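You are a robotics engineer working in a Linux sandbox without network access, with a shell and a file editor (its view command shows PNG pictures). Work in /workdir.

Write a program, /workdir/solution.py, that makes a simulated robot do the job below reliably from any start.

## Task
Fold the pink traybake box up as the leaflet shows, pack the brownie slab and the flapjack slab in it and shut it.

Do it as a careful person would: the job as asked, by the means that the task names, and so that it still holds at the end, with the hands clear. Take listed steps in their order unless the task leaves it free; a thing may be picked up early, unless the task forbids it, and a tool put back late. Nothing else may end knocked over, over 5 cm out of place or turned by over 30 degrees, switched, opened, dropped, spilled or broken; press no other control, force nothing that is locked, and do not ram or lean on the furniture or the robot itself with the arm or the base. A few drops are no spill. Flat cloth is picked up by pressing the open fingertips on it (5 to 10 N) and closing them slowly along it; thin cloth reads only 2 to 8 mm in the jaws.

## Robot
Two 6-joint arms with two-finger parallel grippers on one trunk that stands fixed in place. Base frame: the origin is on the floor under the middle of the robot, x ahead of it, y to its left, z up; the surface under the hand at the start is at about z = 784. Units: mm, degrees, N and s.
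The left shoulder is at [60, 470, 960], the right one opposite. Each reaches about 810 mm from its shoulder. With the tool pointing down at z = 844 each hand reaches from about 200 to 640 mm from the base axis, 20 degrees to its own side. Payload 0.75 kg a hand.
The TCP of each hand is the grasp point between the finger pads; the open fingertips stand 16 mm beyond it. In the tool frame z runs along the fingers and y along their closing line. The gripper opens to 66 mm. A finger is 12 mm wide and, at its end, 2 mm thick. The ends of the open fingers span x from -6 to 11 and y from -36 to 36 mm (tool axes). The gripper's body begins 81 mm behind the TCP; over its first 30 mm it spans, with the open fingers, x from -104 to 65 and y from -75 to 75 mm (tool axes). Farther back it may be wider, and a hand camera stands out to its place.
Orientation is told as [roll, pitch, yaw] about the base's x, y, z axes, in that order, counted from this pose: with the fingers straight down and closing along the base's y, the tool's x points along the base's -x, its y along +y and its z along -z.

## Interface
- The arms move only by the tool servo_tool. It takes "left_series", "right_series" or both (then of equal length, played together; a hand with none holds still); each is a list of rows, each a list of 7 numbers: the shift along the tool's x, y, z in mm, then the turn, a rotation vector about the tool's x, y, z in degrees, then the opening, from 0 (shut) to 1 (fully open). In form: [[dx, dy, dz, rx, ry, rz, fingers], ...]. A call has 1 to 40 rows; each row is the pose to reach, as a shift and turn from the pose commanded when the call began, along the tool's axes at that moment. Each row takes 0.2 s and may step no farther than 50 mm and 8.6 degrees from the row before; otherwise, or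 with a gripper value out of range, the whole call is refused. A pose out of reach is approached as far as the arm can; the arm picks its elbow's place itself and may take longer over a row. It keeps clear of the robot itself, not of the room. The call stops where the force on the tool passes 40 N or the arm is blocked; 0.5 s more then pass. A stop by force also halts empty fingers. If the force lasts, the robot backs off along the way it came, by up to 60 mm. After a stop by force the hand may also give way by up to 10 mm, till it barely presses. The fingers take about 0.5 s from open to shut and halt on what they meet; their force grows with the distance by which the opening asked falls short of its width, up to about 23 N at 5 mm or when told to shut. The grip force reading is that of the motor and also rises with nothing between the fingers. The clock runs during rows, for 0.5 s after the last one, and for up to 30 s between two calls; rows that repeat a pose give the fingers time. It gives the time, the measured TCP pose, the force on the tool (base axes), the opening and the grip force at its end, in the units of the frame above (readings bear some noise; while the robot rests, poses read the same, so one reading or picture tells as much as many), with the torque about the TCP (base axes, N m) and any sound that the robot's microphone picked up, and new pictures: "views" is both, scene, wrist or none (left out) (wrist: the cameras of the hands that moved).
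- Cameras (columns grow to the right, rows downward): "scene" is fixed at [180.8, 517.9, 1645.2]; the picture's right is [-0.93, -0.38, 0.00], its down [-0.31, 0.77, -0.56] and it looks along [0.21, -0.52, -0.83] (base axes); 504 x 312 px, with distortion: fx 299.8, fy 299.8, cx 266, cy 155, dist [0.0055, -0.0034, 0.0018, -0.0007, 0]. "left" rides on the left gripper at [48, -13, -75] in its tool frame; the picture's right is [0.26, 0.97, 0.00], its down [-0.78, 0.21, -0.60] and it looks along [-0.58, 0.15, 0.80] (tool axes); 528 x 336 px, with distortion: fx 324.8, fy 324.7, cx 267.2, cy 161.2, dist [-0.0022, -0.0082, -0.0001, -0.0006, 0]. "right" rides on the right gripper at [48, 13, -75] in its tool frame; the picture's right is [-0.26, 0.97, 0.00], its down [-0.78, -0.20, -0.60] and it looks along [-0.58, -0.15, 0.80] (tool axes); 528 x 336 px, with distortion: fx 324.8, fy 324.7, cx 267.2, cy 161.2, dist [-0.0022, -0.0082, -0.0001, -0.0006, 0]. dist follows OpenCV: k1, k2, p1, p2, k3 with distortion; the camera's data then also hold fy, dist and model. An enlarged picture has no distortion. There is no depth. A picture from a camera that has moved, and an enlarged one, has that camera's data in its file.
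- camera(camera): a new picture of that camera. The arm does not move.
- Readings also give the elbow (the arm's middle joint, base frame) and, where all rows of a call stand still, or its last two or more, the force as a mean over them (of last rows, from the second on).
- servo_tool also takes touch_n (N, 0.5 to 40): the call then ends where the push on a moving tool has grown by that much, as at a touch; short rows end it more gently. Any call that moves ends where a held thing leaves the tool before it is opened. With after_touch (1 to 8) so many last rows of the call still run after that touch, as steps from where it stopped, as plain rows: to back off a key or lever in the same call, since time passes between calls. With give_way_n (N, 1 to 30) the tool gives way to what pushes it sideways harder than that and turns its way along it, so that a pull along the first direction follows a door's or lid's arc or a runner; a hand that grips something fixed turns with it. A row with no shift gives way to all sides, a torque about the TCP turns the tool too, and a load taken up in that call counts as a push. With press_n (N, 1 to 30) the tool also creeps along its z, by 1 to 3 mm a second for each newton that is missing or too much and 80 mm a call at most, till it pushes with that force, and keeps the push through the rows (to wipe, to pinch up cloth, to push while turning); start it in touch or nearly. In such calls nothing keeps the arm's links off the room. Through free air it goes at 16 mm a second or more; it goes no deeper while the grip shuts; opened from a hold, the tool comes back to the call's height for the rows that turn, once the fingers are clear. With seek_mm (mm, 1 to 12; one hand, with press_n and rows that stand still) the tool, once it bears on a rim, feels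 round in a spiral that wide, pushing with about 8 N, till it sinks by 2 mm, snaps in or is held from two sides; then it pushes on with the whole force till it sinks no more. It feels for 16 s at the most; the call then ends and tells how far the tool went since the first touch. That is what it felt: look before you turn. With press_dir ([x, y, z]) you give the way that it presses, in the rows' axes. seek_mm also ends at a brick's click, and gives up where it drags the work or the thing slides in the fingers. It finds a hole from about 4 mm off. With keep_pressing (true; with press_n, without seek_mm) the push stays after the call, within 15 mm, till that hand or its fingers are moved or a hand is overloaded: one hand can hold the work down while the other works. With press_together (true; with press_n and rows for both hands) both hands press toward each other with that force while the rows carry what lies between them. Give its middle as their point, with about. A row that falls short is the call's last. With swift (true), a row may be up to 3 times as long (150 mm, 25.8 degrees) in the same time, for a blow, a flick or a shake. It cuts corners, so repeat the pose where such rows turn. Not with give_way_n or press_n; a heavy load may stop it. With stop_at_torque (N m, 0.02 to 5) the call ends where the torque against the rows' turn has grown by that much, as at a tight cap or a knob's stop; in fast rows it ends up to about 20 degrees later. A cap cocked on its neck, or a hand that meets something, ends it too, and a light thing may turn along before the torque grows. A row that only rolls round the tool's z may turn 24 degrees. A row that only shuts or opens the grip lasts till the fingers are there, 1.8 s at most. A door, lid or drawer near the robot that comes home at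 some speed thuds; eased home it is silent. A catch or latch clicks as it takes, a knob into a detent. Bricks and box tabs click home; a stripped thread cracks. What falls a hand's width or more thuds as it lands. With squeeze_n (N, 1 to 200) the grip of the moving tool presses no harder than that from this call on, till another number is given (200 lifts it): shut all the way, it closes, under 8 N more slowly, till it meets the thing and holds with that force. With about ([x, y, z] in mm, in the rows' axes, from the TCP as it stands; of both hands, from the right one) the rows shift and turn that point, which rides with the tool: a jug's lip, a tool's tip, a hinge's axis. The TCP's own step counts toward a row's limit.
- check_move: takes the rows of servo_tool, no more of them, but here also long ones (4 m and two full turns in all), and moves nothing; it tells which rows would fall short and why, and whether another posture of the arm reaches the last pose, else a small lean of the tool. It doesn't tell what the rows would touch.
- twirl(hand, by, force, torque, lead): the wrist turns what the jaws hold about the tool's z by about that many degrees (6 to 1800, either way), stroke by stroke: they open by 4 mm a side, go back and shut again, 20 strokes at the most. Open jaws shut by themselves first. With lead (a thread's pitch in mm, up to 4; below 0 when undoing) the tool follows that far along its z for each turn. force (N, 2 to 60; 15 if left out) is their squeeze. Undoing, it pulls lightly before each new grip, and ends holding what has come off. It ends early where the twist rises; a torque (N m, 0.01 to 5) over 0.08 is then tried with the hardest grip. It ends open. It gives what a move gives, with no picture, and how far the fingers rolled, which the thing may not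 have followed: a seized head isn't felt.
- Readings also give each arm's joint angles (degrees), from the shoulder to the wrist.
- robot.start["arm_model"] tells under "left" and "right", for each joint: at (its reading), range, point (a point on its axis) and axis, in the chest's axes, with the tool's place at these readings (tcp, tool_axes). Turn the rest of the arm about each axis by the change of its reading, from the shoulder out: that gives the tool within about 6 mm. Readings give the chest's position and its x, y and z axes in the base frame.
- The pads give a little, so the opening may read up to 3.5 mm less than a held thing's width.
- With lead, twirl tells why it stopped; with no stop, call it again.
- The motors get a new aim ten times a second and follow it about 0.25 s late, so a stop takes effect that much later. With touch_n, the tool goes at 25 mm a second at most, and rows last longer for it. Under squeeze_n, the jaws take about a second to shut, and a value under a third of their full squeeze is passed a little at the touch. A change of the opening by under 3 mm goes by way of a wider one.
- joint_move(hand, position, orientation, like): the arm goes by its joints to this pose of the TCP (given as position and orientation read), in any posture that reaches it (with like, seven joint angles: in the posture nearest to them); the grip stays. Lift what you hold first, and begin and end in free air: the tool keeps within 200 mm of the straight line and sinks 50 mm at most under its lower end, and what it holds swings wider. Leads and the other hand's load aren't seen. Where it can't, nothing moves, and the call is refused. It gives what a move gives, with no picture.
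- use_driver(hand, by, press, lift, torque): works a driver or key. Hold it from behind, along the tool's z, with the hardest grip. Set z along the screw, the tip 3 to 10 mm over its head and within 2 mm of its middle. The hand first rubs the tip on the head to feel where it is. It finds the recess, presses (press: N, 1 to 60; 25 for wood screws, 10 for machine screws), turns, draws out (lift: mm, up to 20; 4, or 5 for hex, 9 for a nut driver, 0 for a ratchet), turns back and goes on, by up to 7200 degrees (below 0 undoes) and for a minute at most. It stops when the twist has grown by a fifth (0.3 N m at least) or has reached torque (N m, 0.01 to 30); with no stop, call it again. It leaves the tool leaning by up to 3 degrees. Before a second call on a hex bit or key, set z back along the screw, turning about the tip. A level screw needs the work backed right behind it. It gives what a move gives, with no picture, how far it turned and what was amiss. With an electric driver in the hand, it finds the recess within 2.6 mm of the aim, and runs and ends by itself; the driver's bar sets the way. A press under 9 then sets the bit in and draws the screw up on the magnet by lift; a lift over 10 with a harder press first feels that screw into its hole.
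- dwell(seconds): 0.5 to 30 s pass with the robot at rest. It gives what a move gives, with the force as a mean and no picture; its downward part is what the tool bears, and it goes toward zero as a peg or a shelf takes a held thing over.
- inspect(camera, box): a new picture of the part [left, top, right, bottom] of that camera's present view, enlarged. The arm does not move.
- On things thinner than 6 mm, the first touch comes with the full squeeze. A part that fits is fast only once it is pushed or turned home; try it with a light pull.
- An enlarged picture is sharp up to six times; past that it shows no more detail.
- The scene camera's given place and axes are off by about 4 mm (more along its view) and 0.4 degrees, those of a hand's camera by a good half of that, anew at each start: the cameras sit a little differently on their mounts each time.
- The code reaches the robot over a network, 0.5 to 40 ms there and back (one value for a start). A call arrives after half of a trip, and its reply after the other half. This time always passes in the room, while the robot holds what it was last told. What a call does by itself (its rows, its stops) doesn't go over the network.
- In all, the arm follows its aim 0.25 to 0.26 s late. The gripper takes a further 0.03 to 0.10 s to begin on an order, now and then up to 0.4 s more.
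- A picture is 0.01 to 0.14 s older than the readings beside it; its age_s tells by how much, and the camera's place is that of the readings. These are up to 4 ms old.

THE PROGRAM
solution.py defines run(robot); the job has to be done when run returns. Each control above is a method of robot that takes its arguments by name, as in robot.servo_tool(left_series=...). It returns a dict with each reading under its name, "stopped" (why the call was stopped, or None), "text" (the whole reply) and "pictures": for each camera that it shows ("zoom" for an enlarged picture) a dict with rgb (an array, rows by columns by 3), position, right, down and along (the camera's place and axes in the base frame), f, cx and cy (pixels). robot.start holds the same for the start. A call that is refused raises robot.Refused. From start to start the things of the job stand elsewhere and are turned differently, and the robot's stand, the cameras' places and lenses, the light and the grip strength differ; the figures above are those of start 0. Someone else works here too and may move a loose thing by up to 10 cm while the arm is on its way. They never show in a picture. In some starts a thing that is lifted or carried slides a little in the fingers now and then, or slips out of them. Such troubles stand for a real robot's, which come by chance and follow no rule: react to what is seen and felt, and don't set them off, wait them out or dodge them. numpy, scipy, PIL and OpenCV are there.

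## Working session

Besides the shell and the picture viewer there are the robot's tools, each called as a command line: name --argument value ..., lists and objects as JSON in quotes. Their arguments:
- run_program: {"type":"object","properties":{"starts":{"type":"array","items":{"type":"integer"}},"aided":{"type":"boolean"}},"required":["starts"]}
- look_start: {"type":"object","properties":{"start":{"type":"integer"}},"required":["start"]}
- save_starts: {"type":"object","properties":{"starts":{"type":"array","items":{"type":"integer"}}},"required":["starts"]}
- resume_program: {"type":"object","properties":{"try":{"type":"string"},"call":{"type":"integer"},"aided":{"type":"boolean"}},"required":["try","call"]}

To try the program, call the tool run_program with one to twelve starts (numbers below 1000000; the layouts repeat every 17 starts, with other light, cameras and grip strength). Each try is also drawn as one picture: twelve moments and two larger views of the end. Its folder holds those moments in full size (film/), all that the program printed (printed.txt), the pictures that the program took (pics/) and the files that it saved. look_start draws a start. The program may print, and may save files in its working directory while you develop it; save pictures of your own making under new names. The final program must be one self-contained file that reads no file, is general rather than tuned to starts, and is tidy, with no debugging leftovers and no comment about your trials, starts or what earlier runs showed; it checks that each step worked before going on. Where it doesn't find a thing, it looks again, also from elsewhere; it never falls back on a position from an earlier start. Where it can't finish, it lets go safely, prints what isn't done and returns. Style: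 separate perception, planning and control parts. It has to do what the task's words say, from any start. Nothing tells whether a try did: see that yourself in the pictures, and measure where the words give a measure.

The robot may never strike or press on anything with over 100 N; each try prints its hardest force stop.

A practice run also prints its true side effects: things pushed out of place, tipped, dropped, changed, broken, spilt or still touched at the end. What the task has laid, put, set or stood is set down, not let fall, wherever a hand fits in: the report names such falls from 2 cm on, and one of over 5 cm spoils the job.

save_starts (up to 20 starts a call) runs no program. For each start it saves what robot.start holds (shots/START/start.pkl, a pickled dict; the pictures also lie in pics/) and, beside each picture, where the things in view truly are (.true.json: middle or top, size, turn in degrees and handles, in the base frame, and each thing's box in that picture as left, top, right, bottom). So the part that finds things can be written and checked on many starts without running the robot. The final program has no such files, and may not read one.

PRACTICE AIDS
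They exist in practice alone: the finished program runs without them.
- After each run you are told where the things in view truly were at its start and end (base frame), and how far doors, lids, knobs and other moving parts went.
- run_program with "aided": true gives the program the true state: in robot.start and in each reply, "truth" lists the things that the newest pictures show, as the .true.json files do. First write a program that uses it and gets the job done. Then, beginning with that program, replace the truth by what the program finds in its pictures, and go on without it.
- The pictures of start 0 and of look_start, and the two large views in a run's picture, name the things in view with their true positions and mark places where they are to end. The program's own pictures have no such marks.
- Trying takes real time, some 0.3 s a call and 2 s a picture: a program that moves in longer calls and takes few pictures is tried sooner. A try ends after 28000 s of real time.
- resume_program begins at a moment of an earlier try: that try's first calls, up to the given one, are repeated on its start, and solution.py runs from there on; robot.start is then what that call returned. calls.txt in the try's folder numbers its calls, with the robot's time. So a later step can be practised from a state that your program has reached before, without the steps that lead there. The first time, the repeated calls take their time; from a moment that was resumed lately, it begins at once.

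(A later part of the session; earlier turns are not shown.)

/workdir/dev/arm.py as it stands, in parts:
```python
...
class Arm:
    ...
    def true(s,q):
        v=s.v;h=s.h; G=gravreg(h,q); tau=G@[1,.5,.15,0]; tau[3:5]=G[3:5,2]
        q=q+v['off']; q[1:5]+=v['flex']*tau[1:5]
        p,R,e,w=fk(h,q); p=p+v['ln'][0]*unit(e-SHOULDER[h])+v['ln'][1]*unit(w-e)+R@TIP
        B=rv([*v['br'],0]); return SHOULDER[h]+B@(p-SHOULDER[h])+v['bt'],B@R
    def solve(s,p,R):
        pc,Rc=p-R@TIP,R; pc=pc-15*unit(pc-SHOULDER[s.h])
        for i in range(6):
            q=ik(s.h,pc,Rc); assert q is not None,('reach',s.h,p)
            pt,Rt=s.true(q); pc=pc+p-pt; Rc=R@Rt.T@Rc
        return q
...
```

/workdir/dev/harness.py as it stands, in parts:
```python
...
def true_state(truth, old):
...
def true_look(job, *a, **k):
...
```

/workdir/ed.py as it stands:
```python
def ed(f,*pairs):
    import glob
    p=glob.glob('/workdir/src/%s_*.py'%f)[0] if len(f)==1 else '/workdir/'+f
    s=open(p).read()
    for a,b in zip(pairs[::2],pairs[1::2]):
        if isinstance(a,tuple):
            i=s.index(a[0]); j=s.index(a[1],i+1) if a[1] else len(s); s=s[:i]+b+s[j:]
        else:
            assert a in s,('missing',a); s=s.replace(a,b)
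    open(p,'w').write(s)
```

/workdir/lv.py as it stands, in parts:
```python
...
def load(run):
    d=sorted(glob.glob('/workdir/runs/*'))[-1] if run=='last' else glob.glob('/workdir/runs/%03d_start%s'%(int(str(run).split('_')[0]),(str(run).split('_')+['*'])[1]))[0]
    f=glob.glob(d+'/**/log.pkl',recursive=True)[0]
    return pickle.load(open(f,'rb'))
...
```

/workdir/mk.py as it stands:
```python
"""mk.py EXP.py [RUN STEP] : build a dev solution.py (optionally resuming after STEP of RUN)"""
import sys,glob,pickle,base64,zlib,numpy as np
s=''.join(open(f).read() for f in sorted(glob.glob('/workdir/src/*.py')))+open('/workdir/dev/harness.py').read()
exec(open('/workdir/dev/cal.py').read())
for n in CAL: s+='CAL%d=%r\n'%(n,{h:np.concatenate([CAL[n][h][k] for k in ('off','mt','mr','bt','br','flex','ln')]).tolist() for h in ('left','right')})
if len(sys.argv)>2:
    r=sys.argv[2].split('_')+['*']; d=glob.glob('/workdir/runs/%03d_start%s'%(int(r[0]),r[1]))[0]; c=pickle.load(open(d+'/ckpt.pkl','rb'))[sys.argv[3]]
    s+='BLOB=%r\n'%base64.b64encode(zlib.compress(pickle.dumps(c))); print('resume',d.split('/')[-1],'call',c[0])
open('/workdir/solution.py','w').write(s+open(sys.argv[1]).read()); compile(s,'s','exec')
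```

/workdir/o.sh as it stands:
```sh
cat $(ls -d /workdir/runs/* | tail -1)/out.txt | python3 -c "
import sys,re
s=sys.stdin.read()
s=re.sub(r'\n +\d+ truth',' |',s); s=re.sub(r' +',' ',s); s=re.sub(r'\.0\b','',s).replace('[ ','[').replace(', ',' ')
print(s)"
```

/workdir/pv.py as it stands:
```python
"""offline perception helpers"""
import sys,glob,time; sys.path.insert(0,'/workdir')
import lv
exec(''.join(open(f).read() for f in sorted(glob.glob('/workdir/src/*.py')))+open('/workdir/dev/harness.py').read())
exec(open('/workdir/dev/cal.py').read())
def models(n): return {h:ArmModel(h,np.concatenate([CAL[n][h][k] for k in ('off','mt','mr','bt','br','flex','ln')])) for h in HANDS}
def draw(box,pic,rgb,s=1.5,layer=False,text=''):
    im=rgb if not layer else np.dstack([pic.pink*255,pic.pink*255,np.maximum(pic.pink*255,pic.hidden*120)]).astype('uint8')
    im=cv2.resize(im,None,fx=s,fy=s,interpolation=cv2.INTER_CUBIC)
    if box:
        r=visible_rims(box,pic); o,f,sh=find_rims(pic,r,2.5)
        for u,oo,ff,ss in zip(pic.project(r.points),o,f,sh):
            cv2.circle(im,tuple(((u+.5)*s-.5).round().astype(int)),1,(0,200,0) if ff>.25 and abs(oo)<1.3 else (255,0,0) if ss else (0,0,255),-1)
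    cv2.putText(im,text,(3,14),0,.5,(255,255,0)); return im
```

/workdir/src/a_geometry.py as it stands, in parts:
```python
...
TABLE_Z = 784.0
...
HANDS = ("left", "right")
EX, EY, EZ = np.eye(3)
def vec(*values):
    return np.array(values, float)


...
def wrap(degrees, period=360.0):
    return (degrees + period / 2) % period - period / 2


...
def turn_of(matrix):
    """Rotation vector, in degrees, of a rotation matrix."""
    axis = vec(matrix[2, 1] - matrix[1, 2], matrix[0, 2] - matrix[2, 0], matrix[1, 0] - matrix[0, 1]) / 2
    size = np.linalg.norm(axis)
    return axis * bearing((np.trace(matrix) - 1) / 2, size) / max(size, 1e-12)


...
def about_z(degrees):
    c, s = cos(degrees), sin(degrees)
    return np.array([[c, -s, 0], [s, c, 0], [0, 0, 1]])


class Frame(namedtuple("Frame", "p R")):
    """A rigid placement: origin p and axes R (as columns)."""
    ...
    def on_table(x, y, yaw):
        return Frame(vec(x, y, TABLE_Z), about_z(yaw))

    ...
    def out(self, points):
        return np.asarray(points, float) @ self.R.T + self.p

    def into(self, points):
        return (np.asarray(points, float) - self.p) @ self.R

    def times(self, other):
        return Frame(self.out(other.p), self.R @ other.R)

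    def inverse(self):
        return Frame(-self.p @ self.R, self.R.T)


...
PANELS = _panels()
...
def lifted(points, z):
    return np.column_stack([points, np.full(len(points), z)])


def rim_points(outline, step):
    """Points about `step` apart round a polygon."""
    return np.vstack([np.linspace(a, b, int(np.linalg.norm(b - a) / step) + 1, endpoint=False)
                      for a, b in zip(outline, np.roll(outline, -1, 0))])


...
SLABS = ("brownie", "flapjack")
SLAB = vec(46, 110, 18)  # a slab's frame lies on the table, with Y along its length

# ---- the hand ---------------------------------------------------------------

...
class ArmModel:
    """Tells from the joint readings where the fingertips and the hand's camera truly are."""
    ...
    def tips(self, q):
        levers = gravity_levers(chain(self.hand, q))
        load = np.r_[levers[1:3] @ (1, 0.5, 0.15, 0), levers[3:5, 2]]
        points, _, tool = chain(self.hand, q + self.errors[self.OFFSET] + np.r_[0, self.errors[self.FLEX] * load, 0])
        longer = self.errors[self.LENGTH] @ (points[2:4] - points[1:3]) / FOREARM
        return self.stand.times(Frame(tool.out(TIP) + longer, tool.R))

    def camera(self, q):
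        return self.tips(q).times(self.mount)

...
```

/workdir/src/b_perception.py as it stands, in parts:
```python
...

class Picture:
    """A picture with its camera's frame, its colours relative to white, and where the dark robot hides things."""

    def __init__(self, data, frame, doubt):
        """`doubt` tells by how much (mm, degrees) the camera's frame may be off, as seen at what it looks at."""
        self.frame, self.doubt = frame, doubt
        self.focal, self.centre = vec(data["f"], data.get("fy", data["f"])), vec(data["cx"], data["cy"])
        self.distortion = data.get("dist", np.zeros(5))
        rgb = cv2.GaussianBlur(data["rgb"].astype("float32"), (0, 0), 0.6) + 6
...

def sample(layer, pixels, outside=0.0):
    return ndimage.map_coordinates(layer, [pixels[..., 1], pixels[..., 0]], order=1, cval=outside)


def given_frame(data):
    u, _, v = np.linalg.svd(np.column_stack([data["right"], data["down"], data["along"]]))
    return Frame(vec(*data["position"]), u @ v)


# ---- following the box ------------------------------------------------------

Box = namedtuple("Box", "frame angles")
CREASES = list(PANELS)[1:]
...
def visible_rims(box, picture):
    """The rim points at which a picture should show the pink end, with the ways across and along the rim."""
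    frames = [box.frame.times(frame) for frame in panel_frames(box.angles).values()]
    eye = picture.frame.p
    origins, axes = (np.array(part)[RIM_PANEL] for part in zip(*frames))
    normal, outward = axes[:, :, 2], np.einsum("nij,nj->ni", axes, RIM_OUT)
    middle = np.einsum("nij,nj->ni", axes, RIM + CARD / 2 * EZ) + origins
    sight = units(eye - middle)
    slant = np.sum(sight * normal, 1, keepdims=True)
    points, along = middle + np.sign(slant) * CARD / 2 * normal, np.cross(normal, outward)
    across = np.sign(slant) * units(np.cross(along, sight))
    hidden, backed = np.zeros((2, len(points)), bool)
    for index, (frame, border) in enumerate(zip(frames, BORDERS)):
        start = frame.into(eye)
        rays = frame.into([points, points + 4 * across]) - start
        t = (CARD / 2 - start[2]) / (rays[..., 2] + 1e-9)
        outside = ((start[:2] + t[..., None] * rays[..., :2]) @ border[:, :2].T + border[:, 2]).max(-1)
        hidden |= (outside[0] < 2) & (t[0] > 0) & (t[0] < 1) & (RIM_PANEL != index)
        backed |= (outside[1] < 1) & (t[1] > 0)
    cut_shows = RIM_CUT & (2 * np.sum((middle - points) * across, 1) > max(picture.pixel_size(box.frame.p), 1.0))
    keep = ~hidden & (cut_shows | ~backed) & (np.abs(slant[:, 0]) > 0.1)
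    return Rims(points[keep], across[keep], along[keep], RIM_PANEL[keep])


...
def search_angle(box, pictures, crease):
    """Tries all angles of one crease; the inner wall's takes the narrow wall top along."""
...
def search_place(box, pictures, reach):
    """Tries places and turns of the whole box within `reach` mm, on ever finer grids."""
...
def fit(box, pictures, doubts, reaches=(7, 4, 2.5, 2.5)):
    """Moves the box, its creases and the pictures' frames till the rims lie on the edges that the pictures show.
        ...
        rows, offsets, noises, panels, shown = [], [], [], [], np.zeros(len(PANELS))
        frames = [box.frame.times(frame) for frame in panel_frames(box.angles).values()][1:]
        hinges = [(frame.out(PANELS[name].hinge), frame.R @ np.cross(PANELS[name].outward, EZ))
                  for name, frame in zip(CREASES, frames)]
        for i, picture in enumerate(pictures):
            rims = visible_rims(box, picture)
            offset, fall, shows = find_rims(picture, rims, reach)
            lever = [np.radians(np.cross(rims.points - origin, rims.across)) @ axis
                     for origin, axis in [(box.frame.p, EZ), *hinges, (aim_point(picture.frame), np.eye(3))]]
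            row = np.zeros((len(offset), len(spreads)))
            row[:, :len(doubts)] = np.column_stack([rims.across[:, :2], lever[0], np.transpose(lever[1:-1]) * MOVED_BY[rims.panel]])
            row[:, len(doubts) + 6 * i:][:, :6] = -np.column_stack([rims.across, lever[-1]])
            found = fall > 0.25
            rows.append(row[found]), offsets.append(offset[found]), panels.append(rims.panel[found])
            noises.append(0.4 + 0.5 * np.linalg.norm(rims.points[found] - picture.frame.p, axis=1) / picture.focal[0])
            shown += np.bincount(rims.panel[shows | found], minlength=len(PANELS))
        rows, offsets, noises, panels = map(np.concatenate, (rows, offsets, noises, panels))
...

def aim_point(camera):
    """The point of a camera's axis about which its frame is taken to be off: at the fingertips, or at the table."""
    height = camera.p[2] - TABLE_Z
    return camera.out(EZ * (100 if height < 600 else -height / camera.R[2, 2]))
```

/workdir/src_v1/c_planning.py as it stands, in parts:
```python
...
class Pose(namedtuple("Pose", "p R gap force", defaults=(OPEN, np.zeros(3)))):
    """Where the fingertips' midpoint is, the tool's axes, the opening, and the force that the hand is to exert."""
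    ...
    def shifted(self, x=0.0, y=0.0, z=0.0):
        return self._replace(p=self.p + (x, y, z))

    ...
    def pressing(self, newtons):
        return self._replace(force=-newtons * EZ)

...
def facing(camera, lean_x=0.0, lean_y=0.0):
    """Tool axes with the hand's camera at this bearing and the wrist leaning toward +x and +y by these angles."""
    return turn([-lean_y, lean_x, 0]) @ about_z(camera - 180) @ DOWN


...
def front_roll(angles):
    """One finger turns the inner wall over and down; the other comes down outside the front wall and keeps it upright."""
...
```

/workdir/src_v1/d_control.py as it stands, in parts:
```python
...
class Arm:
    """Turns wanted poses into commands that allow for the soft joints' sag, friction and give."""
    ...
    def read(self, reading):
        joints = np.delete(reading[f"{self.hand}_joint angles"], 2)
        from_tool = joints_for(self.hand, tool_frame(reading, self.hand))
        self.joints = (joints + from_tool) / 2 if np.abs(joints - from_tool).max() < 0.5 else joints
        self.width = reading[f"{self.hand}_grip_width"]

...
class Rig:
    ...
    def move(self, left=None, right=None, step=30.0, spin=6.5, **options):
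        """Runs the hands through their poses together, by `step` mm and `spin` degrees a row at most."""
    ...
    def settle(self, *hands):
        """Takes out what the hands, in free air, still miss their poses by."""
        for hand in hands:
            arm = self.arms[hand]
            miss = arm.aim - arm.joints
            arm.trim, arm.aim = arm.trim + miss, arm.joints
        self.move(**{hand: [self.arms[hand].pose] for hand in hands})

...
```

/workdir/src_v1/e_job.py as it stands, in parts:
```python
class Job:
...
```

resume_program --try "040_start10" --call 227 --aided true

```text
start 10: the program ran to its end; ended at 407 s after 20 calls; force stops 0; side effects: bake box is still touched; bake box front is still touched; bake box inner is still touched; picture: runs/042_start10/film.png
truly, at the start (base frame, mm): pink traybake box middle [381.0, -2.0, 785.0], turned 2.0 degrees; brownie slab middle [262.0, -198.0, 793.0], turned 76.0 degrees; pink traybake box inside top [381.0, -1.0, 787.0], turned 2.0 degrees; flapjack slab middle [554.0, -204.0, 793.0], turned -17.0 degrees; pink traybake box back wall middle [377.0, 104.0, 785.0], turned to -0.0 degrees (shut 90.0, open 0.0); pink traybake box left back ear middle [266.0, 96.0, 785.0], turned to 0.0 degrees (shut 90.0, open 0.0); pink traybake box left side middle [270.0, -7.0, 785.0], turned to 0.0 degrees (shut 90.0, open 0.0); pink traybake box lid middle [373.0, 205.0, 785.0], turned to 0.0 degrees (shut 90.0, open 0.0); pink traybake box right back ear middle [488.0, 104.0, 785.0], turned to 0.0 degrees (shut 90.0, open 0.0); pink traybake box right side middle [492.0, 2.0, 785.0], turned to -0.0 degrees (shut 90.0, open 0.0); pink traybake box left lid wing middle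 [274.0, 204.0, 785.0], turned to 0.0 degrees (shut 90.0, open 0.0); pink traybake box front wall middle [385.0, -109.0, 785.0], turned to 0.0 degrees (shut 90.0, open 0.0); pink traybake box left front ear middle [274.0, -109.0, 785.0], turned to -0.0 degrees (shut 90.0, open 0.0); pink traybake box right lid wing middle [472.0, 212.0, 785.0], turned to 0.0 degrees (shut 90.0, open 0.0); pink traybake box wall top middle [386.0, -141.0, 785.0], turned to -0.0 degrees (shut 90.0, open 0.0); pink traybake box inner wall middle [388.0, -174.0, 785.0], turned to 0.0 degrees (shut 90.0, open 0.0)
truly, at the end (base frame, mm): pink traybake box middle [398.0, 107.0, 785.0], turned 2.0 degrees; brownie slab middle [262.0, -198.0, 793.0], turned 76.0 degrees; pink traybake box inside top [398.0, 109.0, 787.0], turned 2.0 degrees; flapjack slab middle [554.0, -204.0, 793.0], turned -17.0 degrees; pink traybake box inner wall middle [401.0, 37.0, 817.0], turned to 110.7 degrees (shut 90.0, open 0.0); pink traybake box front wall middle [401.0, 31.0, 815.0], turned to 90.3 degrees (shut 90.0, open 0.0); pink traybake box wall top middle [401.0, 34.0, 845.0], turned to 69.4 degrees (shut 90.0, open 0.0); pink traybake box back wall middle [394.0, 213.0, 785.0], turned to 0.2 degrees (shut 90.0, open 0.0); pink traybake box left back ear middle [343.0, 181.0, 815.0], turned to 85.2 degrees (shut 90.0, open 0.0); pink traybake box right back ear middle [449.0, 192.0, 815.0], turned to 70.8 degrees (shut 90.0, open 0.0); pink traybake box left side middle [317.0, 104.0, 815.0], turned to 89.8 degrees (shut 90.0, open 0.0); pink traybake box right side middle [480.0, 110.0, 815.0], turned to 89.7 degrees (shut 90.0, open 0.0); pink traybake box lid middle [391.0, 314.0, 785.0], turned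 to -0.2 degrees (shut 90.0, open 0.0); pink traybake box right lid wing middle [490.0, 321.0, 785.0], turned to 0.9 degrees (shut 90.0, open 0.0); pink traybake box left lid wing middle [291.0, 314.0, 785.0], turned to 0.9 degrees (shut 90.0, open 0.0); pink traybake box lid flap middle [387.0, 410.0, 785.0], turned to 0.0 degrees (shut 90.0, open 0.0)
truly, parts that move: pink traybake box back wall turns from 90 (shut) to 0 (open) degrees: -0 at the start, -0.9 to 0.3 on the way, 0.2 at the end; pink traybake box left back ear turns from 90 (shut) to 0 (open) degrees: 0 at the start, -29.7 to 144.9 on the way, 85.2 at the end; pink traybake box left side turns from 90 (shut) to 0 (open) degrees: 0 at the start, 0 to 147.4 on the way, 89.8 at the end; pink traybake box lid turns from 90 (shut) to 0 (open) degrees: 0 at the start, -0.3 to 0.1 on the way, -0.2 at the end; pink traybake box right back ear turns from 90 (shut) to 0 (open) degrees: 0 at the start, -33.3 to 143.7 on the way, 70.8 at the end; pink traybake box right side turns from 90 (shut) to 0 (open) degrees: -0 at the start, -0 to 148.2 on the way, 89.7 at the end; pink traybake box left lid wing turns from 90 (shut) to 0 (open) degrees: 0 at the start, 0 to 1.2 on the way, 0.9 at the end; pink traybake box front wall turns from 90 (shut) to 0 (open) degrees: 0 at the start, -0.2 to 90.4 on the way, 90.3 at the end
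```

```bash
cd /workdir; ./o.sh; python3 lv.py last -c3 -kleft -s0.9
```

```text
== roll call 227 t 389
 230 r [-7 -61 31] err [1.1 0.9 2.8] F[3 6 4] w32
 231 r [-6 -68 29] err [1.6 2.7 3.9] F[1 3 1] w16
 232 r [-6 -68 29] err [1.6 2.7 3.9] F[1 2 2] w16
 tips [-6.4 -68.3 28.9] lean 6.6 w 16
 233 look (398.4 106.9 2.1) FR=89 WT=84 IW=82 NS=90 NFE=90 FFE=90
 235 r [-6 -69 30] err [1.9 1.5 4.8] F[5 5 4] w13
 tips [-6.1 -69.5 29.8] lean 14.3 w 12.9
 236 look (398.3 106.9 2) WT=70 IW=105
 238 r [-7 -70 29] err [1.5 0.6 3.9] F[4 4 2] w11
 tips [-6.5 -70.4 28.9] lean 6.3 w 11
 239 look (398.3 106.9 2.1) 
 241 r [-6 -72 29] err [2.1 -1. 3.6] F[-2 -2 1] w8
 tips [-5.9 -72. 28.6] lean -1.9 w 8.4
 242 look (398.3 107 2.1) WT=69 IW=111
 244 r [-6 -72 29] err [2.2 -0.7 3.8] F[4 5 10] w8
 tips [-5.8 -71.7 28.8] lean -1.7 w 8.4
 245 look (398.3 107 2.1) 
EXC Trouble("the right hand can't reach that far") [('roll' 1358) ('go' 1351) ('move' 955) ('noisy_move' 1309) ('move' 851)]
 247 look (398.3 107 2.1) 

5
```

View /workdir/pics/m.png

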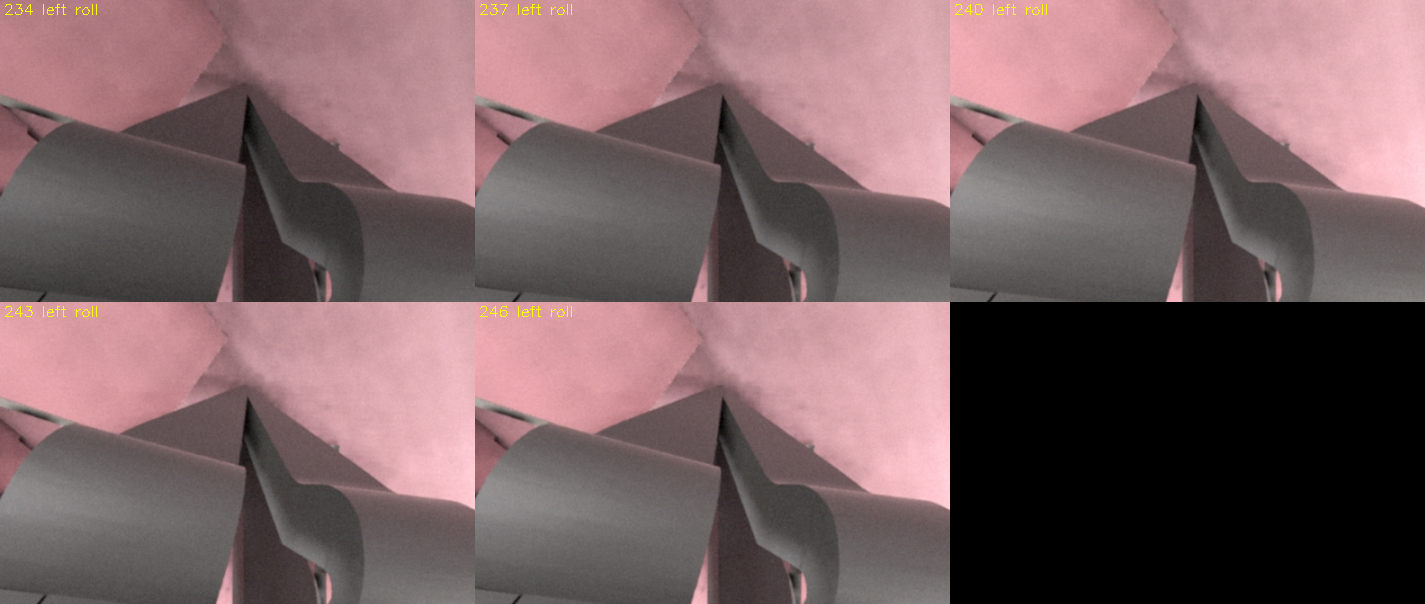

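```bash
cd /workdir && cat > dev/x1.py <<'E'
Job.look=true_look; VERBOSE=0
def wall_squeeze(lean, gap=0.0):
    return Pose(vec(-8, -71, 25), facing(180, -20, -lean), gap)
def roll(self):
    path = front_roll(self.angles)
    self.move("right", path[0].shifted(y=-25))
    self.rig.settle("right")
    self.move("right", *path, step=10)
    self.move("right", wall_squeeze(2, 22).shifted(y=4), wall_squeeze(6, 12))
    def go(*p,**k):
        self.move("right", *p,**k); a=self.rig.arms['right']; b=self.box
        print('   tips',b.into(a.tips.p),'lean %.1f w %.1f'%(np.degrees(np.arcsin(a.tips.R[:,2]@b.R[:,1])),a.width),self.rig.reply['right_force']); true_look(self); self.box=b
    go(wall_squeeze(14), wall_squeeze(14), wall_squeeze(-2))
    go(wall_squeeze(0), squeeze_n=12)
    go(wall_squeeze(0).pressing(10))
    go(wall_squeeze(0).pressing(16))
    go(wall_squeeze(0).pressing(22))
    go(wall_squeeze(0).pressing(22), squeeze_n=9)
    go(wall_squeeze(8).pressing(20),wall_squeeze(-6).pressing(20),wall_squeeze(0).pressing(20), squeeze_n=12)
    go(*[wall_squeeze(0, 30)] * 2, squeeze_n=200)
STEPS=[roll]
E
python3 mk.py dev/x1.py 40_10 bring_over
```

```text
resume 040_start10 call 227
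```

resume_program --try "040_start10" --call 227 --aided true

```text
start 10: the program ran to its end; ended at 413 s after 20 calls; force stops 0; side effects: bake box is still touched; picture: runs/043_start10/film.png
truly, at the start (base frame, mm): pink traybake box middle [381.0, -2.0, 785.0], turned 2.0 degrees; brownie slab middle [262.0, -198.0, 793.0], turned 76.0 degrees; pink traybake box inside top [381.0, -1.0, 787.0], turned 2.0 degrees; flapjack slab middle [554.0, -204.0, 793.0], turned -17.0 degrees; pink traybake box back wall middle [377.0, 104.0, 785.0], turned to -0.0 degrees (shut 90.0, open 0.0); pink traybake box left back ear middle [266.0, 96.0, 785.0], turned to 0.0 degrees (shut 90.0, open 0.0); pink traybake box left side middle [270.0, -7.0, 785.0], turned to 0.0 degrees (shut 90.0, open 0.0); pink traybake box lid middle [373.0, 205.0, 785.0], turned to 0.0 degrees (shut 90.0, open 0.0); pink traybake box right back ear middle [488.0, 104.0, 785.0], turned to 0.0 degrees (shut 90.0, open 0.0); pink traybake box right side middle [492.0, 2.0, 785.0], turned to -0.0 degrees (shut 90.0, open 0.0); pink traybake box left lid wing middle [274.0, 204.0, 785.0], turned to 0.0 degrees (shut 90.0, open 0.0); pink traybake box front wall middle [385.0, -109.0, 785.0], turned to 0.0 degrees (shut 90.0, open 0.0); pink traybake box left front ear middle [274.0, -109.0, 785.0], turned to -0.0 degrees (shut 90.0, open 0.0); pink traybake box right lid wing middle [472.0, 212.0, 785.0], turned to 0.0 degrees (shut 90.0, open 0.0); pink traybake box wall top middle [386.0, -141.0, 785.0], turned to -0.0 degrees (shut 90.0, open 0.0); pink traybake box inner wall middle [388.0, -174.0, 785.0], turned to 0.0 degrees (shut 90.0, open 0.0)
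truly, at the end (base frame, mm): pink traybake box middle [396.0, 104.0, 785.0], turned 2.0 degrees; brownie slab middle [262.0, -198.0, 793.0], turned 76.0 degrees; pink traybake box inside top [396.0, 106.0, 787.0], turned 2.0 degrees; flapjack slab middle [554.0, -204.0, 793.0], turned -17.0 degrees; pink traybake box inner wall middle [398.0, 35.0, 816.0], turned to 95.8 degrees (shut 90.0, open 0.0); pink traybake box front wall middle [398.0, 28.0, 815.0], turned to 89.6 degrees (shut 90.0, open 0.0); pink traybake box wall top middle [398.0, 31.0, 845.0], turned to 83.4 degrees (shut 90.0, open 0.0); pink traybake box back wall middle [393.0, 211.0, 785.0], turned to 0.2 degrees (shut 90.0, open 0.0); pink traybake box left front ear middle [346.0, 30.0, 815.0], turned to 89.6 degrees (shut 90.0, open 0.0); pink traybake box left back ear middle [341.0, 179.0, 815.0], turned to 85.1 degrees (shut 90.0, open 0.0); pink traybake box right back ear middle [447.0, 189.0, 815.0], turned to 70.7 degrees (shut 90.0, open 0.0); pink traybake box left side middle [314.0, 102.0, 815.0], turned to 89.6 degrees (shut 90.0, open 0.0); pink traybake box right side middle [478.0, 107.0, 815.0], turned to 89.6 degrees (shut 90.0, open 0.0); pink traybake box lid middle [390.0, 312.0, 785.0], turned to -0.2 degrees (shut 90.0, open 0.0); pink traybake box right lid wing middle [489.0, 318.0, 785.0], turned to 0.8 degrees (shut 90.0, open 0.0); pink traybake box left lid wing middle [291.0, 312.0, 785.0], turned to 0.9 degrees (shut 90.0, open 0.0)
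truly, parts that move: pink traybake box back wall turns from 90 (shut) to 0 (open) degrees: -0 at the start, -0 to 0.2 on the way, 0.2 at the end; pink traybake box left back ear turns from 90 (shut) to 0 (open) degrees: 0 at the start, 0 to 85.1 on the way, 85.1 at the end; pink traybake box left side turns from 90 (shut) to 0 (open) degrees: 0 at the start, 0 to 90 on the way, 89.6 at the end; pink traybake box lid turns from 90 (shut) to 0 (open) degrees: 0 at the start, -0.2 to 0 on the way, -0.2 at the end; pink traybake box right back ear turns from 90 (shut) to 0 (open) degrees: 0 at the start, 0 to 71 on the way, 70.7 at the end; pink traybake box right side turns from 90 (shut) to 0 (open) degrees: -0 at the start, -0 to 90.2 on the way, 89.6 at the end; pink traybake box left lid wing turns from 90 (shut) to 0 (open) degrees: 0 at the start, 0 to 0.9 on the way, 0.9 at the end; pink traybake box front wall turns from 90 (shut) to 0 (open) degrees: 0 at the start, 0 to 90.3 on the way, 89.6 at the end
```

```bash
cd /workdir; ./o.sh
```

```text
== roll call 227 t 389
 tips [-5.8 -71.7 30.6] lean -1.8 w 8.4 [-1.5 -2.7 2]
 233 look (398.6 107.1 2.4) FR=90 WT=69 IW=111 NS=90 NFE=90 FFE=90
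 tips [-5.5 -71.4 30.9] lean 0.2 w 8.7 [-0.2 1 4.4]
 235 look (398.6 107.1 2.4) 
 SOUND 236 ['heard: click click']
 tips [-6. -71.4 29.3] lean -0.1 w 8.7 [2.4 4.2 14.4]
 237 look (398.6 107.1 2.4) WT=80 IW=100
 tips [-6.2 -71.8 27.2] lean -0.1 w 8.7 [1.5 1.2 14.1]
 239 look (398.5 107.1 2.3) 
 tips [-10.8 -72.7 16.4] lean -0.7 w 8.7 [4.3 6.9 12.5]
 241 look (398 106.2 2.2) WT=84 IW=97
 tips [-11.5 -72.8 16.2] lean -0.7 w 8.7 [4.2 7.5 10.8]
 243 look (397.6 106 2) 
 tips [-14.2 -74.5 9.5] lean -1.2 w 8.7 [5.9 13.9 9.5]
 245 look (395.9 104.6 1.7) 
 tips [-7.2 -71.7 25.2] lean 0 w 30 [3.3 6.8 0]
 247 look (395.9 104.6 1.7) 
== end call 247 t 413
```

```bash
cd /workdir && python3 - <<'E'
from ed import ed
ed('b',('class Picture:','def sample('),'''def ramp(values, zero, one):
    return np.clip((values - zero) / (one - zero), 0, 1)


class Camera:
    def __init__(self, data, frame):
        self.frame, self.size = frame, vec(*data["rgb"].shape[1::-1])
        self.focal, self.centre = vec(data["f"], data.get("fy", data["f"])), vec(data["cx"], data["cy"])
        self.distortion = data.get("dist", np.zeros(5))

    def project(self, points):
        local = self.frame.into(points)
        x, y = np.moveaxis(np.clip(local[..., :2] / np.maximum(local[..., 2:], 1e-3), -1.6, 1.6), -1, 0)
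        k1, k2, p1, p2, k3 = self.distortion
        r = x * x + y * y
        scale = 1 + r * (k1 + r * (k2 + r * k3))
        return np.stack([x * scale + 2 * p1 * x * y + p2 * (r + 2 * x * x),
                         y * scale + p1 * (r + 2 * y * y) + 2 * p2 * x * y], -1) * self.focal + self.centre

    def pixel_size(self, point):
        return np.linalg.norm(point - self.frame.p) / self.focal[0]


class Picture(Camera):
    """A picture with its camera's frame, its colours relative to white, and where the dark robot hides things."""

    def __init__(self, data, frame, doubt):
        """`doubt` tells by how much the camera may be off, in mm and in degrees about its PIVOT."""
        super().__init__(data, frame)
        self.doubt = doubt
        rgb = cv2.GaussianBlur(data["rgb"].astype("float32"), (0, 0), 0.6) + 6
        red, blue, self.light = np.log(rgb[..., 0] / rgb[..., 1]), np.log(rgb[..., 2] / rgb[..., 1]), rgb.mean(2)
        grey = (np.abs(red) < 0.22) & (np.abs(blue) < 0.3) & (rgb.max(2) < 250)
        grey &= self.light >= np.percentile(self.light[grey], 60) if grey.any() else False
        self.red, self.blue = (tint - (np.median(tint[grey]) if grey.any() else 0) for tint in (red, blue))
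        pink = self.red + 1.5 * np.minimum(cv2.blur(self.blue, (3, 3)) + 0.03, 0)
        card = (pink > 0.3) & (self.light > 50)
        usual = (np.percentile(pink[card], 30), np.median(self.light[card])) if card.sum() > 300 else (0.45, 150)
        pink, shade = pink / usual[0], self.light / usual[1]
        dark = (shade < 0.72) & (cv2.blur(pink, (3, 3)) < 0.7 + 0.3 * ramp(shade, 0.6, 0.4))
        self.pink = np.clip(pink, 0, 1)
        self.hidden = cv2.dilate(cv2.erode(dark.astype("float32"), np.ones((5, 5))), np.ones((11, 11)))


''','# ---- following the box','PIVOT = 100 * EZ  # in a camera\'s axes; near the fingertips, for a hand\'s camera\n\n# ---- following the box',
'keep = ~hidden & (cut_shows | ~backed) & (np.abs(slant[:, 0]) > 0.1)','keep = ~hidden & np.where(backed, cut_shows, np.abs(slant[:, 0]) > 0.1)',
'aim_point(picture.frame)','picture.frame.out(PIVOT)',
('def aim_point',''),'''def convincing(result):
    return result.matched.sum() > max(40, 0.55 * result.shown.sum())


def follow(box, pictures, changed):
    """The box as the pictures show it, after the given creases have been worked on; None if it isn't near its place."""
    frames = [picture.frame for picture in pictures]
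    doubts = np.r_[6, 6, 3, [10 if name in changed else 0.5 + 3 * (abs(box.angles[name]) > 3) for name in CREASES]]
    best = None
    for reach in (15, 130):
        for picture, frame in zip(pictures, frames):
            picture.frame = frame
        guess = search_place(box, pictures, reach)
        for crease in changed:
            guess = guess if crease == "wall top" else search_angle(guess, pictures, crease)
        result = fit(guess, pictures, doubts)
        if best is None or result.matched.sum() > 1.15 * best.matched.sum():
            best = result
        if best.matched.sum() > max(80, 0.72 * best.shown.sum()):
            break
    return best if convincing(best) else None


# ---- finding the blank and the slabs ----------------------------------------

def table_grid(step):
    """Points, by x and y, over all of the table that the arms may reach."""
    return np.stack(np.meshgrid(np.arange(150, 800, step), np.arange(-450, 700, step), TABLE_Z, indexing="ij"), -1)[:, :, 0]


def find_blank(pictures):
    """The flat blank, wherever it lies, or None."""
    step = 6.0
    grid = table_grid(step)
    views = [(picture, picture.project(grid)) for picture in pictures]
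    pink = sum((sample(picture.pink, pixels) - 0.4) * (1 - sample(picture.hidden, pixels, 1.0)) for picture, pixels in views)
    places = []
    for yaw in range(-180, 180, 4):
        shape = np.zeros((117, 117), "float32")
        for panel in PANELS.values():
            corners = lifted(panel.outline, 0) @ about_z(yaw).T
            cv2.fillPoly(shape, [np.round(corners[:, 1::-1] / step + 58).astype("int32")], 1)
        scores = cv2.filter2D(pink.astype("float32"), -1, shape, borderType=cv2.BORDER_CONSTANT)
        places.append((scores.max(), *grid.reshape(-1, 3)[scores.argmax(), :2], yaw))
    result = follow(Box(Frame.on_table(*max(places)[1:]), dict.fromkeys(CREASES, 0.0)), pictures, ())
    return result and result.box


def slab_colours(picture, name):
    """How much each pixel looks like a slab's paper band, and like its cake."""
    red, blue = cv2.blur(picture.red, (3, 3)), cv2.blur(picture.blue, (3, 3))
    if name == "flapjack":
        return ramp(red, -0.05, -0.22), ramp(blue, -0.15, -0.38) * ramp(red, 0, 0.1)
    bright = ramp(picture.light / np.percentile(picture.light, 92), 0.45, 0.65)
    return (cv2.morphologyEx(bright * ramp(np.abs(red), 0.3, 0.18), cv2.MORPH_CLOSE, np.ones((5, 5))),
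            (1 - bright) * (0.3 + 0.7 * ramp(red - blue, 0.08, 0.22)) * ramp(red + 2 * blue, 0.5, 0.3))


def slab_likeness(picture, colours, origins, R, step):
    """For slabs at these origins: how like a slab its band and its two ends look, and how unlike it the ground round it."""
    half = SLAB / 2
    x, y = (part.ravel() for part in np.meshgrid(*(np.linspace(0.7 - size, size - 0.7, int(2 * size / step)) for size in half[:2])))
    top = np.column_stack([x, y, np.full(len(x), SLAB[2])])
    ring = rim_points(np.array([(1, 1), (-1, 1), (-1, -1), (1, -1)]) * (half[:2] + step / 2), step)
    eye = (picture.frame.p - origins.mean(0)) @ R
    facing_eye = np.any((np.abs(ring) > half[:2]) & (np.sign(ring) * (eye[:2] - ring) > 0), 1)
    ring = np.column_stack([ring, SLAB[2] * ~facing_eye])
    band, cake = colours

    def mean(layer, points):
        return sample(layer, picture.project(points @ R.T + origins[:, None]), 0.5).mean(1)

    return np.array([mean(band, top[np.abs(y) < BAND / 2]), mean(cake, top[y > BAND / 2]), mean(cake, top[y < -BAND / 2]),
                     1 - mean(cake, ring)])


def fit_slab(picture, name, slab, reach):
    """Moves a slab along its own axes, by about `reach` mm each at most, and turns it, till it fits; None if it doesn't."""
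    colours = slab_colours(picture, name)
    shifts = np.unique(np.array(list(product((-1, -0.5, 0, 0.5, 1), repeat=3))) * reach, axis=0)
    for scale in (0.6, 0.3, 0.15, 0.07):
        soft = [cv2.GaussianBlur(layer, (0, 0), 1.2 / picture.pixel_size(slab.p)) for layer in colours]
        origins, turns = slab.out(shifts * scale), [slab.R @ about_z(by * scale) for by in (0, -5, 5, -10, 10)]
        likeness = np.array([slab_likeness(picture, soft, origins, R, 3.0).T for R in turns])
        i, j = np.unravel_index(np.argmax(likeness @ (2, 1, 1, 0.3)), likeness.shape[:2])
        slab = Frame(origins[j], turns[i])
    return slab if likeness[i, j].min() > 0.45 and likeness[i, j, :3].mean() > 0.68 else None


def find_slab(picture, name):
    """A slab that lies flat anywhere in a picture, or None."""
    band, cake = colours = slab_colours(picture, name)
    grid = table_grid(6.0)
    pixels = picture.project(grid + SLAB[2] * EZ)
    likely = (cv2.blur(sample(band, pixels), (5, 5)) > 0.6) & (cv2.blur(sample(cake, pixels), (19, 19)) > 0.07)
    if not likely.any():
        return None
    origins, yaws = grid[likely], np.arange(-90, 90, 10)
    scores = np.array([slab_likeness(picture, colours, origins, about_z(yaw), 11.0).prod(0) for yaw in yaws])
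    i, j = np.unravel_index(scores.argmax(), scores.shape)
    return fit_slab(picture, name, Frame(origins[j], about_z(yaws[i])), (10, 10, 0))


# ---- calibrating the arms on the flat blank ---------------------------------

View = namedtuple("View", "hand joints picture place")


def locate_camera(picture, blank, reach):
    """Moves a picture's frame till it fits the flat blank; gives the covariance of its shift and turn, or None."""
    picture.frame = blank.frame.times(search_place(blank, [picture], reach).frame.inverse()).times(picture.frame)
    result = fit(blank, [picture], np.full(3 + len(CREASES), 1e-3), (min(reach / 2, 12), 6, 4, 2.5, 2.5))
    return result.covariance[-6:, -6:] if convincing(result) else None


def calibrate(views, blanks, models):
    """The arm models and the blank's places that explain the hands' views of it best, and each view's miss in spreads."""
    count = len(ArmModel.USUAL)
    usual = np.r_[ArmModel.USUAL, ArmModel.USUAL, np.ravel([(*blank.frame.p[:2], blank.frame.yaw) for blank in blanks])]
    spread = np.r_[ArmModel.SPREAD, ArmModel.SPREAD, [12, 12, 2] * len(blanks)]
    values = np.r_[models["left"].errors, models["right"].errors, usual[2 * count:]]
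    scatter = np.diag(np.repeat([0.7, 0.18], 3) ** 2)

    def unpack(x):
        return ({hand: ArmModel(hand, x[i * count:][:count]) for i, hand in enumerate(HANDS)},
                [blank._replace(frame=Frame.on_table(*place)) for blank, place in zip(blanks, x[2 * count:].reshape(-1, 3))])

    def misses(x):
        arms, places = unpack(x)
        rows = [np.zeros(0)]
        for view, seen, weight in located:
            told, seen = arms[view.hand].camera(view.joints), places[view.place].frame.times(seen)
            rows.append(weight @ np.r_[seen.out(PIVOT) - told.out(PIVOT), turn_of(seen.R @ told.R.T)])
        return np.concatenate(rows)

    for reach in (50, 10):
        located = []
        for view in views:
            view.picture.frame = models[view.hand].camera(view.joints)
            covariance = locate_camera(view.picture, blanks[view.place], reach)
            if covariance is not None:
                located.append((view, blanks[view.place].frame.inverse().times(view.picture.frame),
                                np.linalg.inv(np.linalg.cholesky(covariance + scatter))))
        start = misses(values)
        slopes = np.transpose([(misses(values + 0.01 * step) - start) / 0.01 for step in np.diag(spread)])
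        for width in np.geomspace(20, 4, 8):
            miss = misses(values)
            sizes = np.linalg.norm(miss.reshape(-1, 6), axis=1)
            weighted = slopes.T / np.repeat(1 + (sizes / width) ** 2, 6)
            values = values - spread * np.linalg.solve(weighted @ slopes + np.eye(len(values)),
                                                       weighted @ miss + (values - usual) / spread)
        models, blanks = unpack(values)
    return models, blanks, [view for (view, _, _), size in zip(located, sizes) if size < 5]
''')
ed('b','explain the hands\' views of it best, and each view\'s miss in spreads','explain the hands\' views of it best, and the views that agree')
ed('a',"along its length\n","along its length\nBAND = 50.0  # length of the paper band round its middle\n")
E
cat > /tmp/g.py <<'E'
exec(open('/workdir/pv.py').read())
import json
for n in range(17):
    s=pickle.load(open('shots/%d/start.pkl'%n,'rb')); d=s['pictures']['scene']; p=Picture(d,given_frame(d),(.1,.01)); t=time.time()
    T={t['name']:t for t in json.load(open('shots/%d/pics/000_scene.true.json'%n))['things']}
    b=find_blank([p]); t1=time.time(); c=T['pink traybake box']
    o='%d %s'%(n,b and np.r_[b.frame.p[:2]-c['centre'][:2],b.frame.yaw-c['yaw']])
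    for name in SLABS:
        f=find_slab(p,name); c=T.get(name+' slab'); o+=' %s %s'%(name[0],f and (np.r_[f.p[:2]-c['centre'][:2],wrap(f.yaw+90-c['yaw'],180)] if c else ('?',f.p)))
    print(o,'%.1f %.1f'%(t1-t,time.time()-t1))
for run in ('40_28','40_10'):
    M=models(int(run[3:])); 
    for e in lv.load(run):
        if 'left_joint angles' in e['r']: R=e['r']
        P=e['r'].get('pictures') or {}
        if 'right' in P and e['tag']=='pack':
            a=Arm('right',R); p=Picture(P['right'],M['right'].camera(a.joints),(1,1)); T={t['name']:t for t in e['r']['truth']}; o=''
            for name in SLABS:
                c=T.get(name+' slab')
                if c and c['centre'][2]>797: f=fit_slab(p,name,Frame(np.array(c['centre'])-(0,5,6.),about_z(c['yaw']-90)),(3,16,10))
                else: f=find_slab(p,name)
                if c or f: o+=' %s %s'%(name[0],f and (np.r_[f.p-c['centre']+9*EZ,wrap(f.yaw+90-c['yaw'],180)] if c else ('?',f.p)))
            print(e['n'],o)
E
python3 /tmp/g.py | sed 's/  */ /g'; cat dev/off.py
```

```text
0 [-6.8 5.5 0.5] b None f [-12.1 12.1 -4.6] 0.4 0.3
1 [-0.8 -4.6 0.3] b [-0.6 -7.1 -0.5] f [-0.4 -7.7 0.2] 0.3 0.5
2 [-4. 4.2 1. ] b [-1.3 1.9 0.2] f [-3.9 1.2 0.9] 0.3 0.5
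3 [-7.8 6.2 0.4] b [-10.2 3. 0.5] f [-7.4 6.3 0.4] 0.3 0.4
4 [ 4.7 3.2 -0.2] b None f [ 5.7 1.5 -0.3] 0.3 0.3
5 [ 1.8 -5. 0.1] b [82.4 22. 30.9] f [-2.4 2.9 -0.2] 0.3 0.3
6 [3. 3.7 0.2] b [0.5 0.9 0.2] f [ 2.1 -0.3 0.9] 0.3 0.6
7 [-3. -9.9 0.1] b [-1.8 -7.8 -0.4] f None 1.1 1.1
8 [-5.3 9.1 -0.1] b [-1.8 21. -1.1] f [-6.2 22.4 -0.4] 0.6 0.6
9 [-13.1 -6.2 0.7] b None f [-13.5 -4.8 0.2] 0.4 0.6
10 [12.9 5.2 -0. ] b [ 7.2 3.2 -0.8] f [10.7 -1.8 0.4] 0.4 0.7
11 [-5.1 4.3 -0.9] b [-9.2 1.7 0.3] f [-9.7 -0.7 1.2] 0.3 0.6
12 [-0.4 2. 0.5] b [-82.3 20.9 -39.7] f None 0.3 0.5
13 [ 2.2 17.2 0. ] b [-5.1 8.2 1.2] f None 0.3 0.4
14 [ 2.2 5.5 -0.3] b [1.5 9.3 4.2] f None 0.3 0.4
15 [5.5 4.1 0.5] b [5. 5.2 1. ] f [ 4.7 5.5 -1.4] 0.3 0.7
16 [ 1.9 -5.5 -0.1] b [ 6.5 -5. -1.5] f [-0.8 -6.3 0.1] 0.3 0.3
244 b None f None
250 b [ 1. 1.3 0. -0.3] f None
255 b [ 4.6 1.6 0. -0.8] f None
258 b [-0.9 -1.4 -8.2 0.4] f None
261 b [-0.1 -2. -8.2 0. ] f None
265 b [ 0.4 0.3 -4. -1.2] f None
270 b [-0.3 -0.8 -3. -0.1] f None
275 b None f [0.7 0.3 0. 0.1]
280 b None f [ 0.3 0.2 0. -1. ]
284 b None f [-1.8 -1.5 -7.9 0.4]
287 b None f [-1.7 -1.5 -6.7 0.4]
291 b None f [-1.7 -1.5 -6.7 0. ]
296 b None f [-0.7 0.2 -3. -0.5]
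244 b None f None
250 b [-0.1 0.4 0. -0.1] f None
256 b [ 0.5 0.4 0. -0.8] f None
262 b None f None
265 b None f None
269 b [ 1.5 -0.1 -3. -0.1] f None
274 b [-0. -0.2 -3. 0.2] f None
281 b None f [-0.9 0.7 0. 0.7]
286 b None f [-1.5 0.8 0. 0. ]
291 b None f [ 1.2 11.3 -6.8 2.2]
294 b None f None
298 b None f [ 0.9 10.1 -6. 1.2]
303 b None f None
import sys; sys.path.insert(0,'/workdir')
for _f in ('kin','ctl','x','vis'): exec(open('/workdir/dev/%s.py'%_f).read())
from lv import tile,load
import json,glob
def truth_of(s):
    T={}
    for c in ['scene','left','right']:
        for t in json.load(open(f'/workdir/shots/{s}/pics/000_{c}.true.json'))['things']: T[t['name']]=t
    return T
def exact_box(T):
    G={'box':(0,0),'left front ear':(-111,-102.7),'right front ear':(111,-102.7),'left back ear':(-111,102.6),'right back ear':(111,102.6),'inner wall':(0,-171.8),'wall top':(0,-139.1),'front wall':(0,-106.2),'left side':(-111.1,0),'right side':(111.1,0),'left lid wing':(-99.4,210.7),'right lid wing':(99.4,210.7),'back wall':(0,106.2),'lid':(0,207.3),'lid flap':(0,303.5)}
    T={n.replace('pink traybake box ','').replace('pink traybake ',''):t for n,t in T.items()}
    a=np.array([complex(*G[n]) for n in G if n in T]); b=np.array([complex(*T[n]['centre'][:2]) for n in G if n in T])
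    r=np.sum((b-b.mean())*np.conj(a-a.mean())); r/=abs(r); c=b.mean()-r*a.mean()
    return Box([c.real,c.imag],np.degrees(np.angle(r)))
```

```bash
cd /workdir && python3 - <<'E'
from ed import ed
ed('b',('def fit_slab','def find_slab'),'''def fit_slab(picture, name, slab):
    """Moves and turns a slab in its plane till it fits a picture; None if it doesn't."""
    colours = [cv2.GaussianBlur(layer, (0, 0), 1.0 / picture.pixel_size(slab.p)) for layer in slab_colours(picture, name)]
    shifts = np.array(list(product(range(-2, 3), range(-2, 3), [0])))
    for step in (5, 2.5, 1.2, 0.6):
        origins, turns = slab.out(shifts * step), [slab.R @ about_z(by * step) for by in range(-2, 3)]
        likeness = np.array([slab_likeness(picture, colours, origins, R, 3.0).T for R in turns])
        i, j = np.unravel_index(np.argmax(likeness @ (2, 1, 1, 1)), likeness.shape[:2])
        slab = Frame(origins[j], turns[i])
    return slab if likeness[i, j].min() > 0.55 and likeness[i, j].mean() > 0.72 else None


''','Frame(origins[j], about_z(yaws[i])), (10, 10, 0))','Frame(origins[j], about_z(yaws[i])))')
E
sed -i "s/^import json/import json\nexec(open('src\/b_perception.py').read().replace('    return slab if likeness','    globals()[\"LK\"]=(likeness[i,j]*100).astype(int)\\\\n    return slab if likeness'))/; s/o+=' %s %s'%(name\[0\],/o+=' %s%s %s'%(name[0],LK,/" /tmp/g.py; python3 /tmp/g.py | sed 's/  */ /g'
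cat > /tmp/h.py <<'E'
exec(open('/workdir/pv.py').read())
for n in (10,15,28):
    L=lv.load('6_%d'%n); M=models(n); V=[]
    for e in L:
        if 'left_joint angles' in e['r']: R=e['r']
        for h,d in (e['r'].get('pictures') or {}).items():
            if h in HANDS: V.append(View(h,Arm(h,R).joints,Picture(d,None,(10,3)),0))
    L0=lv.load('40_%d'%n); e=[e for e in L0 if 'scene' in (e['r'].get('pictures') or {})][0]; d=e['r']['pictures']['scene']; tb=true_state(e['r']['truth'],{})[0]
    b=find_blank([Picture(d,given_frame(d),(.1,.01))])
    for k in (1,2,3):
        t=time.time(); m,bs,ok=calibrate(V[::k],[b],{h:ArmModel(h) for h in HANDS})
        G=tb.times(bs[0].frame.inverse())
        print(n,len(V[::k]),len(ok),bs[0].frame.p-tb.p,[np.sqrt(np.mean([(G.out(m[h].tips(v.joints).p)-M[h].tips(v.joints).p)**2 for v in V if v.hand==h],0)) for h in HANDS],'%.1f'%(time.time()-t))
E
python3 /tmp/h.py
```

```text
0 [-6.8 5.5 0.5] b[95 53 52 76] None f[83 92 53 94] None 0.3 0.3
1 [-0.8 -4.6 0.3] b[98 74 64 93] [-0.8 -6.3 -0.1] f[83 60 85 97] [-0.5 -7.4 -0.3] 0.3 0.5
2 [-4. 4.2 1. ] b[97 79 93 89] [-1.4 2.7 -0.2] f[88 89 82 93] [-3.2 2.4 0.8] 0.3 0.5
3 [-7.8 6.2 0.4] b[99 68 81 94] [-9.1 3.1 0.2] f[78 58 83 98] [-7.2 6.4 0.9] 0.3 0.4
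4 [ 4.7 3.2 -0.2] b[83 78 41 86] None f[75 83 55 95] [ 6.1 1.2 -0.1] 0.3 0.3
5 [ 1.8 -5. 0.1] b[98 52 78 81] None f[83 93 78 90] [-0.7 1. -0.5] 0.3 0.3
6 [3. 3.7 0.2] b[99 82 95 88] [1.2 0.6 0.4] f[89 76 92 95] [ 2. -0.4 0.8] 0.3 0.6
7 [-3. -9.9 0.1] b[98 82 89 85] [-0.9 -7.5 0.5] f[76 0 90 98] None 0.5 0.5
8 [-5.3 9.1 -0.1] b[97 72 90 83] [-2.2 19.5 -1.4] f[80 74 91 90] [-5.8 21.4 -0.6] 0.3 0.3
9 [-13.1 -6.2 0.7] b[50 47 47 75] None f[77 56 72 98] [-13.2 -4.2 1.1] 0.3 0.3
10 [12.9 5.2 -0. ] b[99 91 95 80] [ 9.2 2.9 -1. ] f[85 92 76 92] [11.1 -0.9 0.1] 0.3 0.6
11 [-5.1 4.3 -0.9] b[98 81 92 84] [-8.7 1.9 0.5] f[88 95 54 97] None 0.3 0.6
12 [-0.4 2. 0.5] b[96 46 68 68] None f[88 78 16 96] None 0.3 0.4
13 [ 2.2 17.2 0. ] b[99 78 94 89] [-3. 9. 0.1] f[77 38 0 91] None 0.3 0.4
14 [ 2.2 5.5 -0.3] b[97 59 90 86] [1.4 9.3 4.8] f[97 59 90 86] None 0.3 0.5
15 [5.5 4.1 0.5] b[98 79 92 86] [5.3 5.1 0.8] f[88 76 84 95] [ 5.1 5.4 -1.1] 0.3 0.7
16 [ 1.9 -5.5 -0.1] b[98 91 63 90] [ 5.6 -5.8 -1. ] f[82 92 71 91] [ 0.8 -7.7 -0.3] 0.3 0.3
244 b[98 28 45 74] None f[98 28 45 74] None
250 b[99 71 86 84] [ 1.4 1.3 0. -0.1] f[99 71 86 84] None
255 b[90 57 77 74] [ 5. 1.1 0. -1.4] f[90 57 77 74] None
10 52 50 [ 3.4 -2.9  0. ] [array([0.7, 1.2, 1.3]), array([0.7, 0.6, 2. ])] 16.3
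10 26 25 [ 2.9 -2.9  0. ] [array([0.6, 1.1, 1.4]), array([0.6, 0.4, 1.4])] 8.0
10 18 17 [ 4.1 -1.9  0. ] [array([0.7, 1.3, 1.2]), array([0.7, 0.9, 1.2])] 5.6
15 52 45 [1.  6.4 0. ] [array([0.4, 1.8, 1.4]), array([0.3, 1.1, 1.2])] 16.2
15 26 23 [1.7 5.6 0. ] [array([0.6, 1.7, 1. ]), array([0.3, 1. , 0.8])] 8.1
15 18 17 [1.2 6.4 0. ] [array([0.8, 1.8, 1.6]), array([0.7, 1.7, 1.3])] 5.9
28 52 49 [-4.4  0.8  0. ] [array([0.5, 0.5, 0.3]), array([1. , 0.6, 1.3])] 18.2
28 26 26 [-3.8  1.1  0. ] [array([0.6, 0.8, 0.6]), array([0.8, 0.9, 0.9])] 9.6
28 18 18 [-3.   0.3  0. ] [array([0.9, 1. , 1.3]), array([0.6, 0.7, 1.2])] 6.5Traceback (most recent call last):
  File "/tmp/g.py", line 21, in <module>
    if c and c['centre'][2]>797: f=fit_slab(p,name,Frame(np.array(c['centre'])-(0,5,6.),about_z(c['yaw']-90)),(3,16,10))
                                   ~~~~~~~~^^^^^^^^^^^^^^^^^^^^^^^^^^^^^^^^^^^^^^^^^^^^^^^^^^^^^^^^^^^^^^^^^^^^^^^^^^^^^
TypeError: fit_slab() takes 3 positional arguments but 4 were given
```

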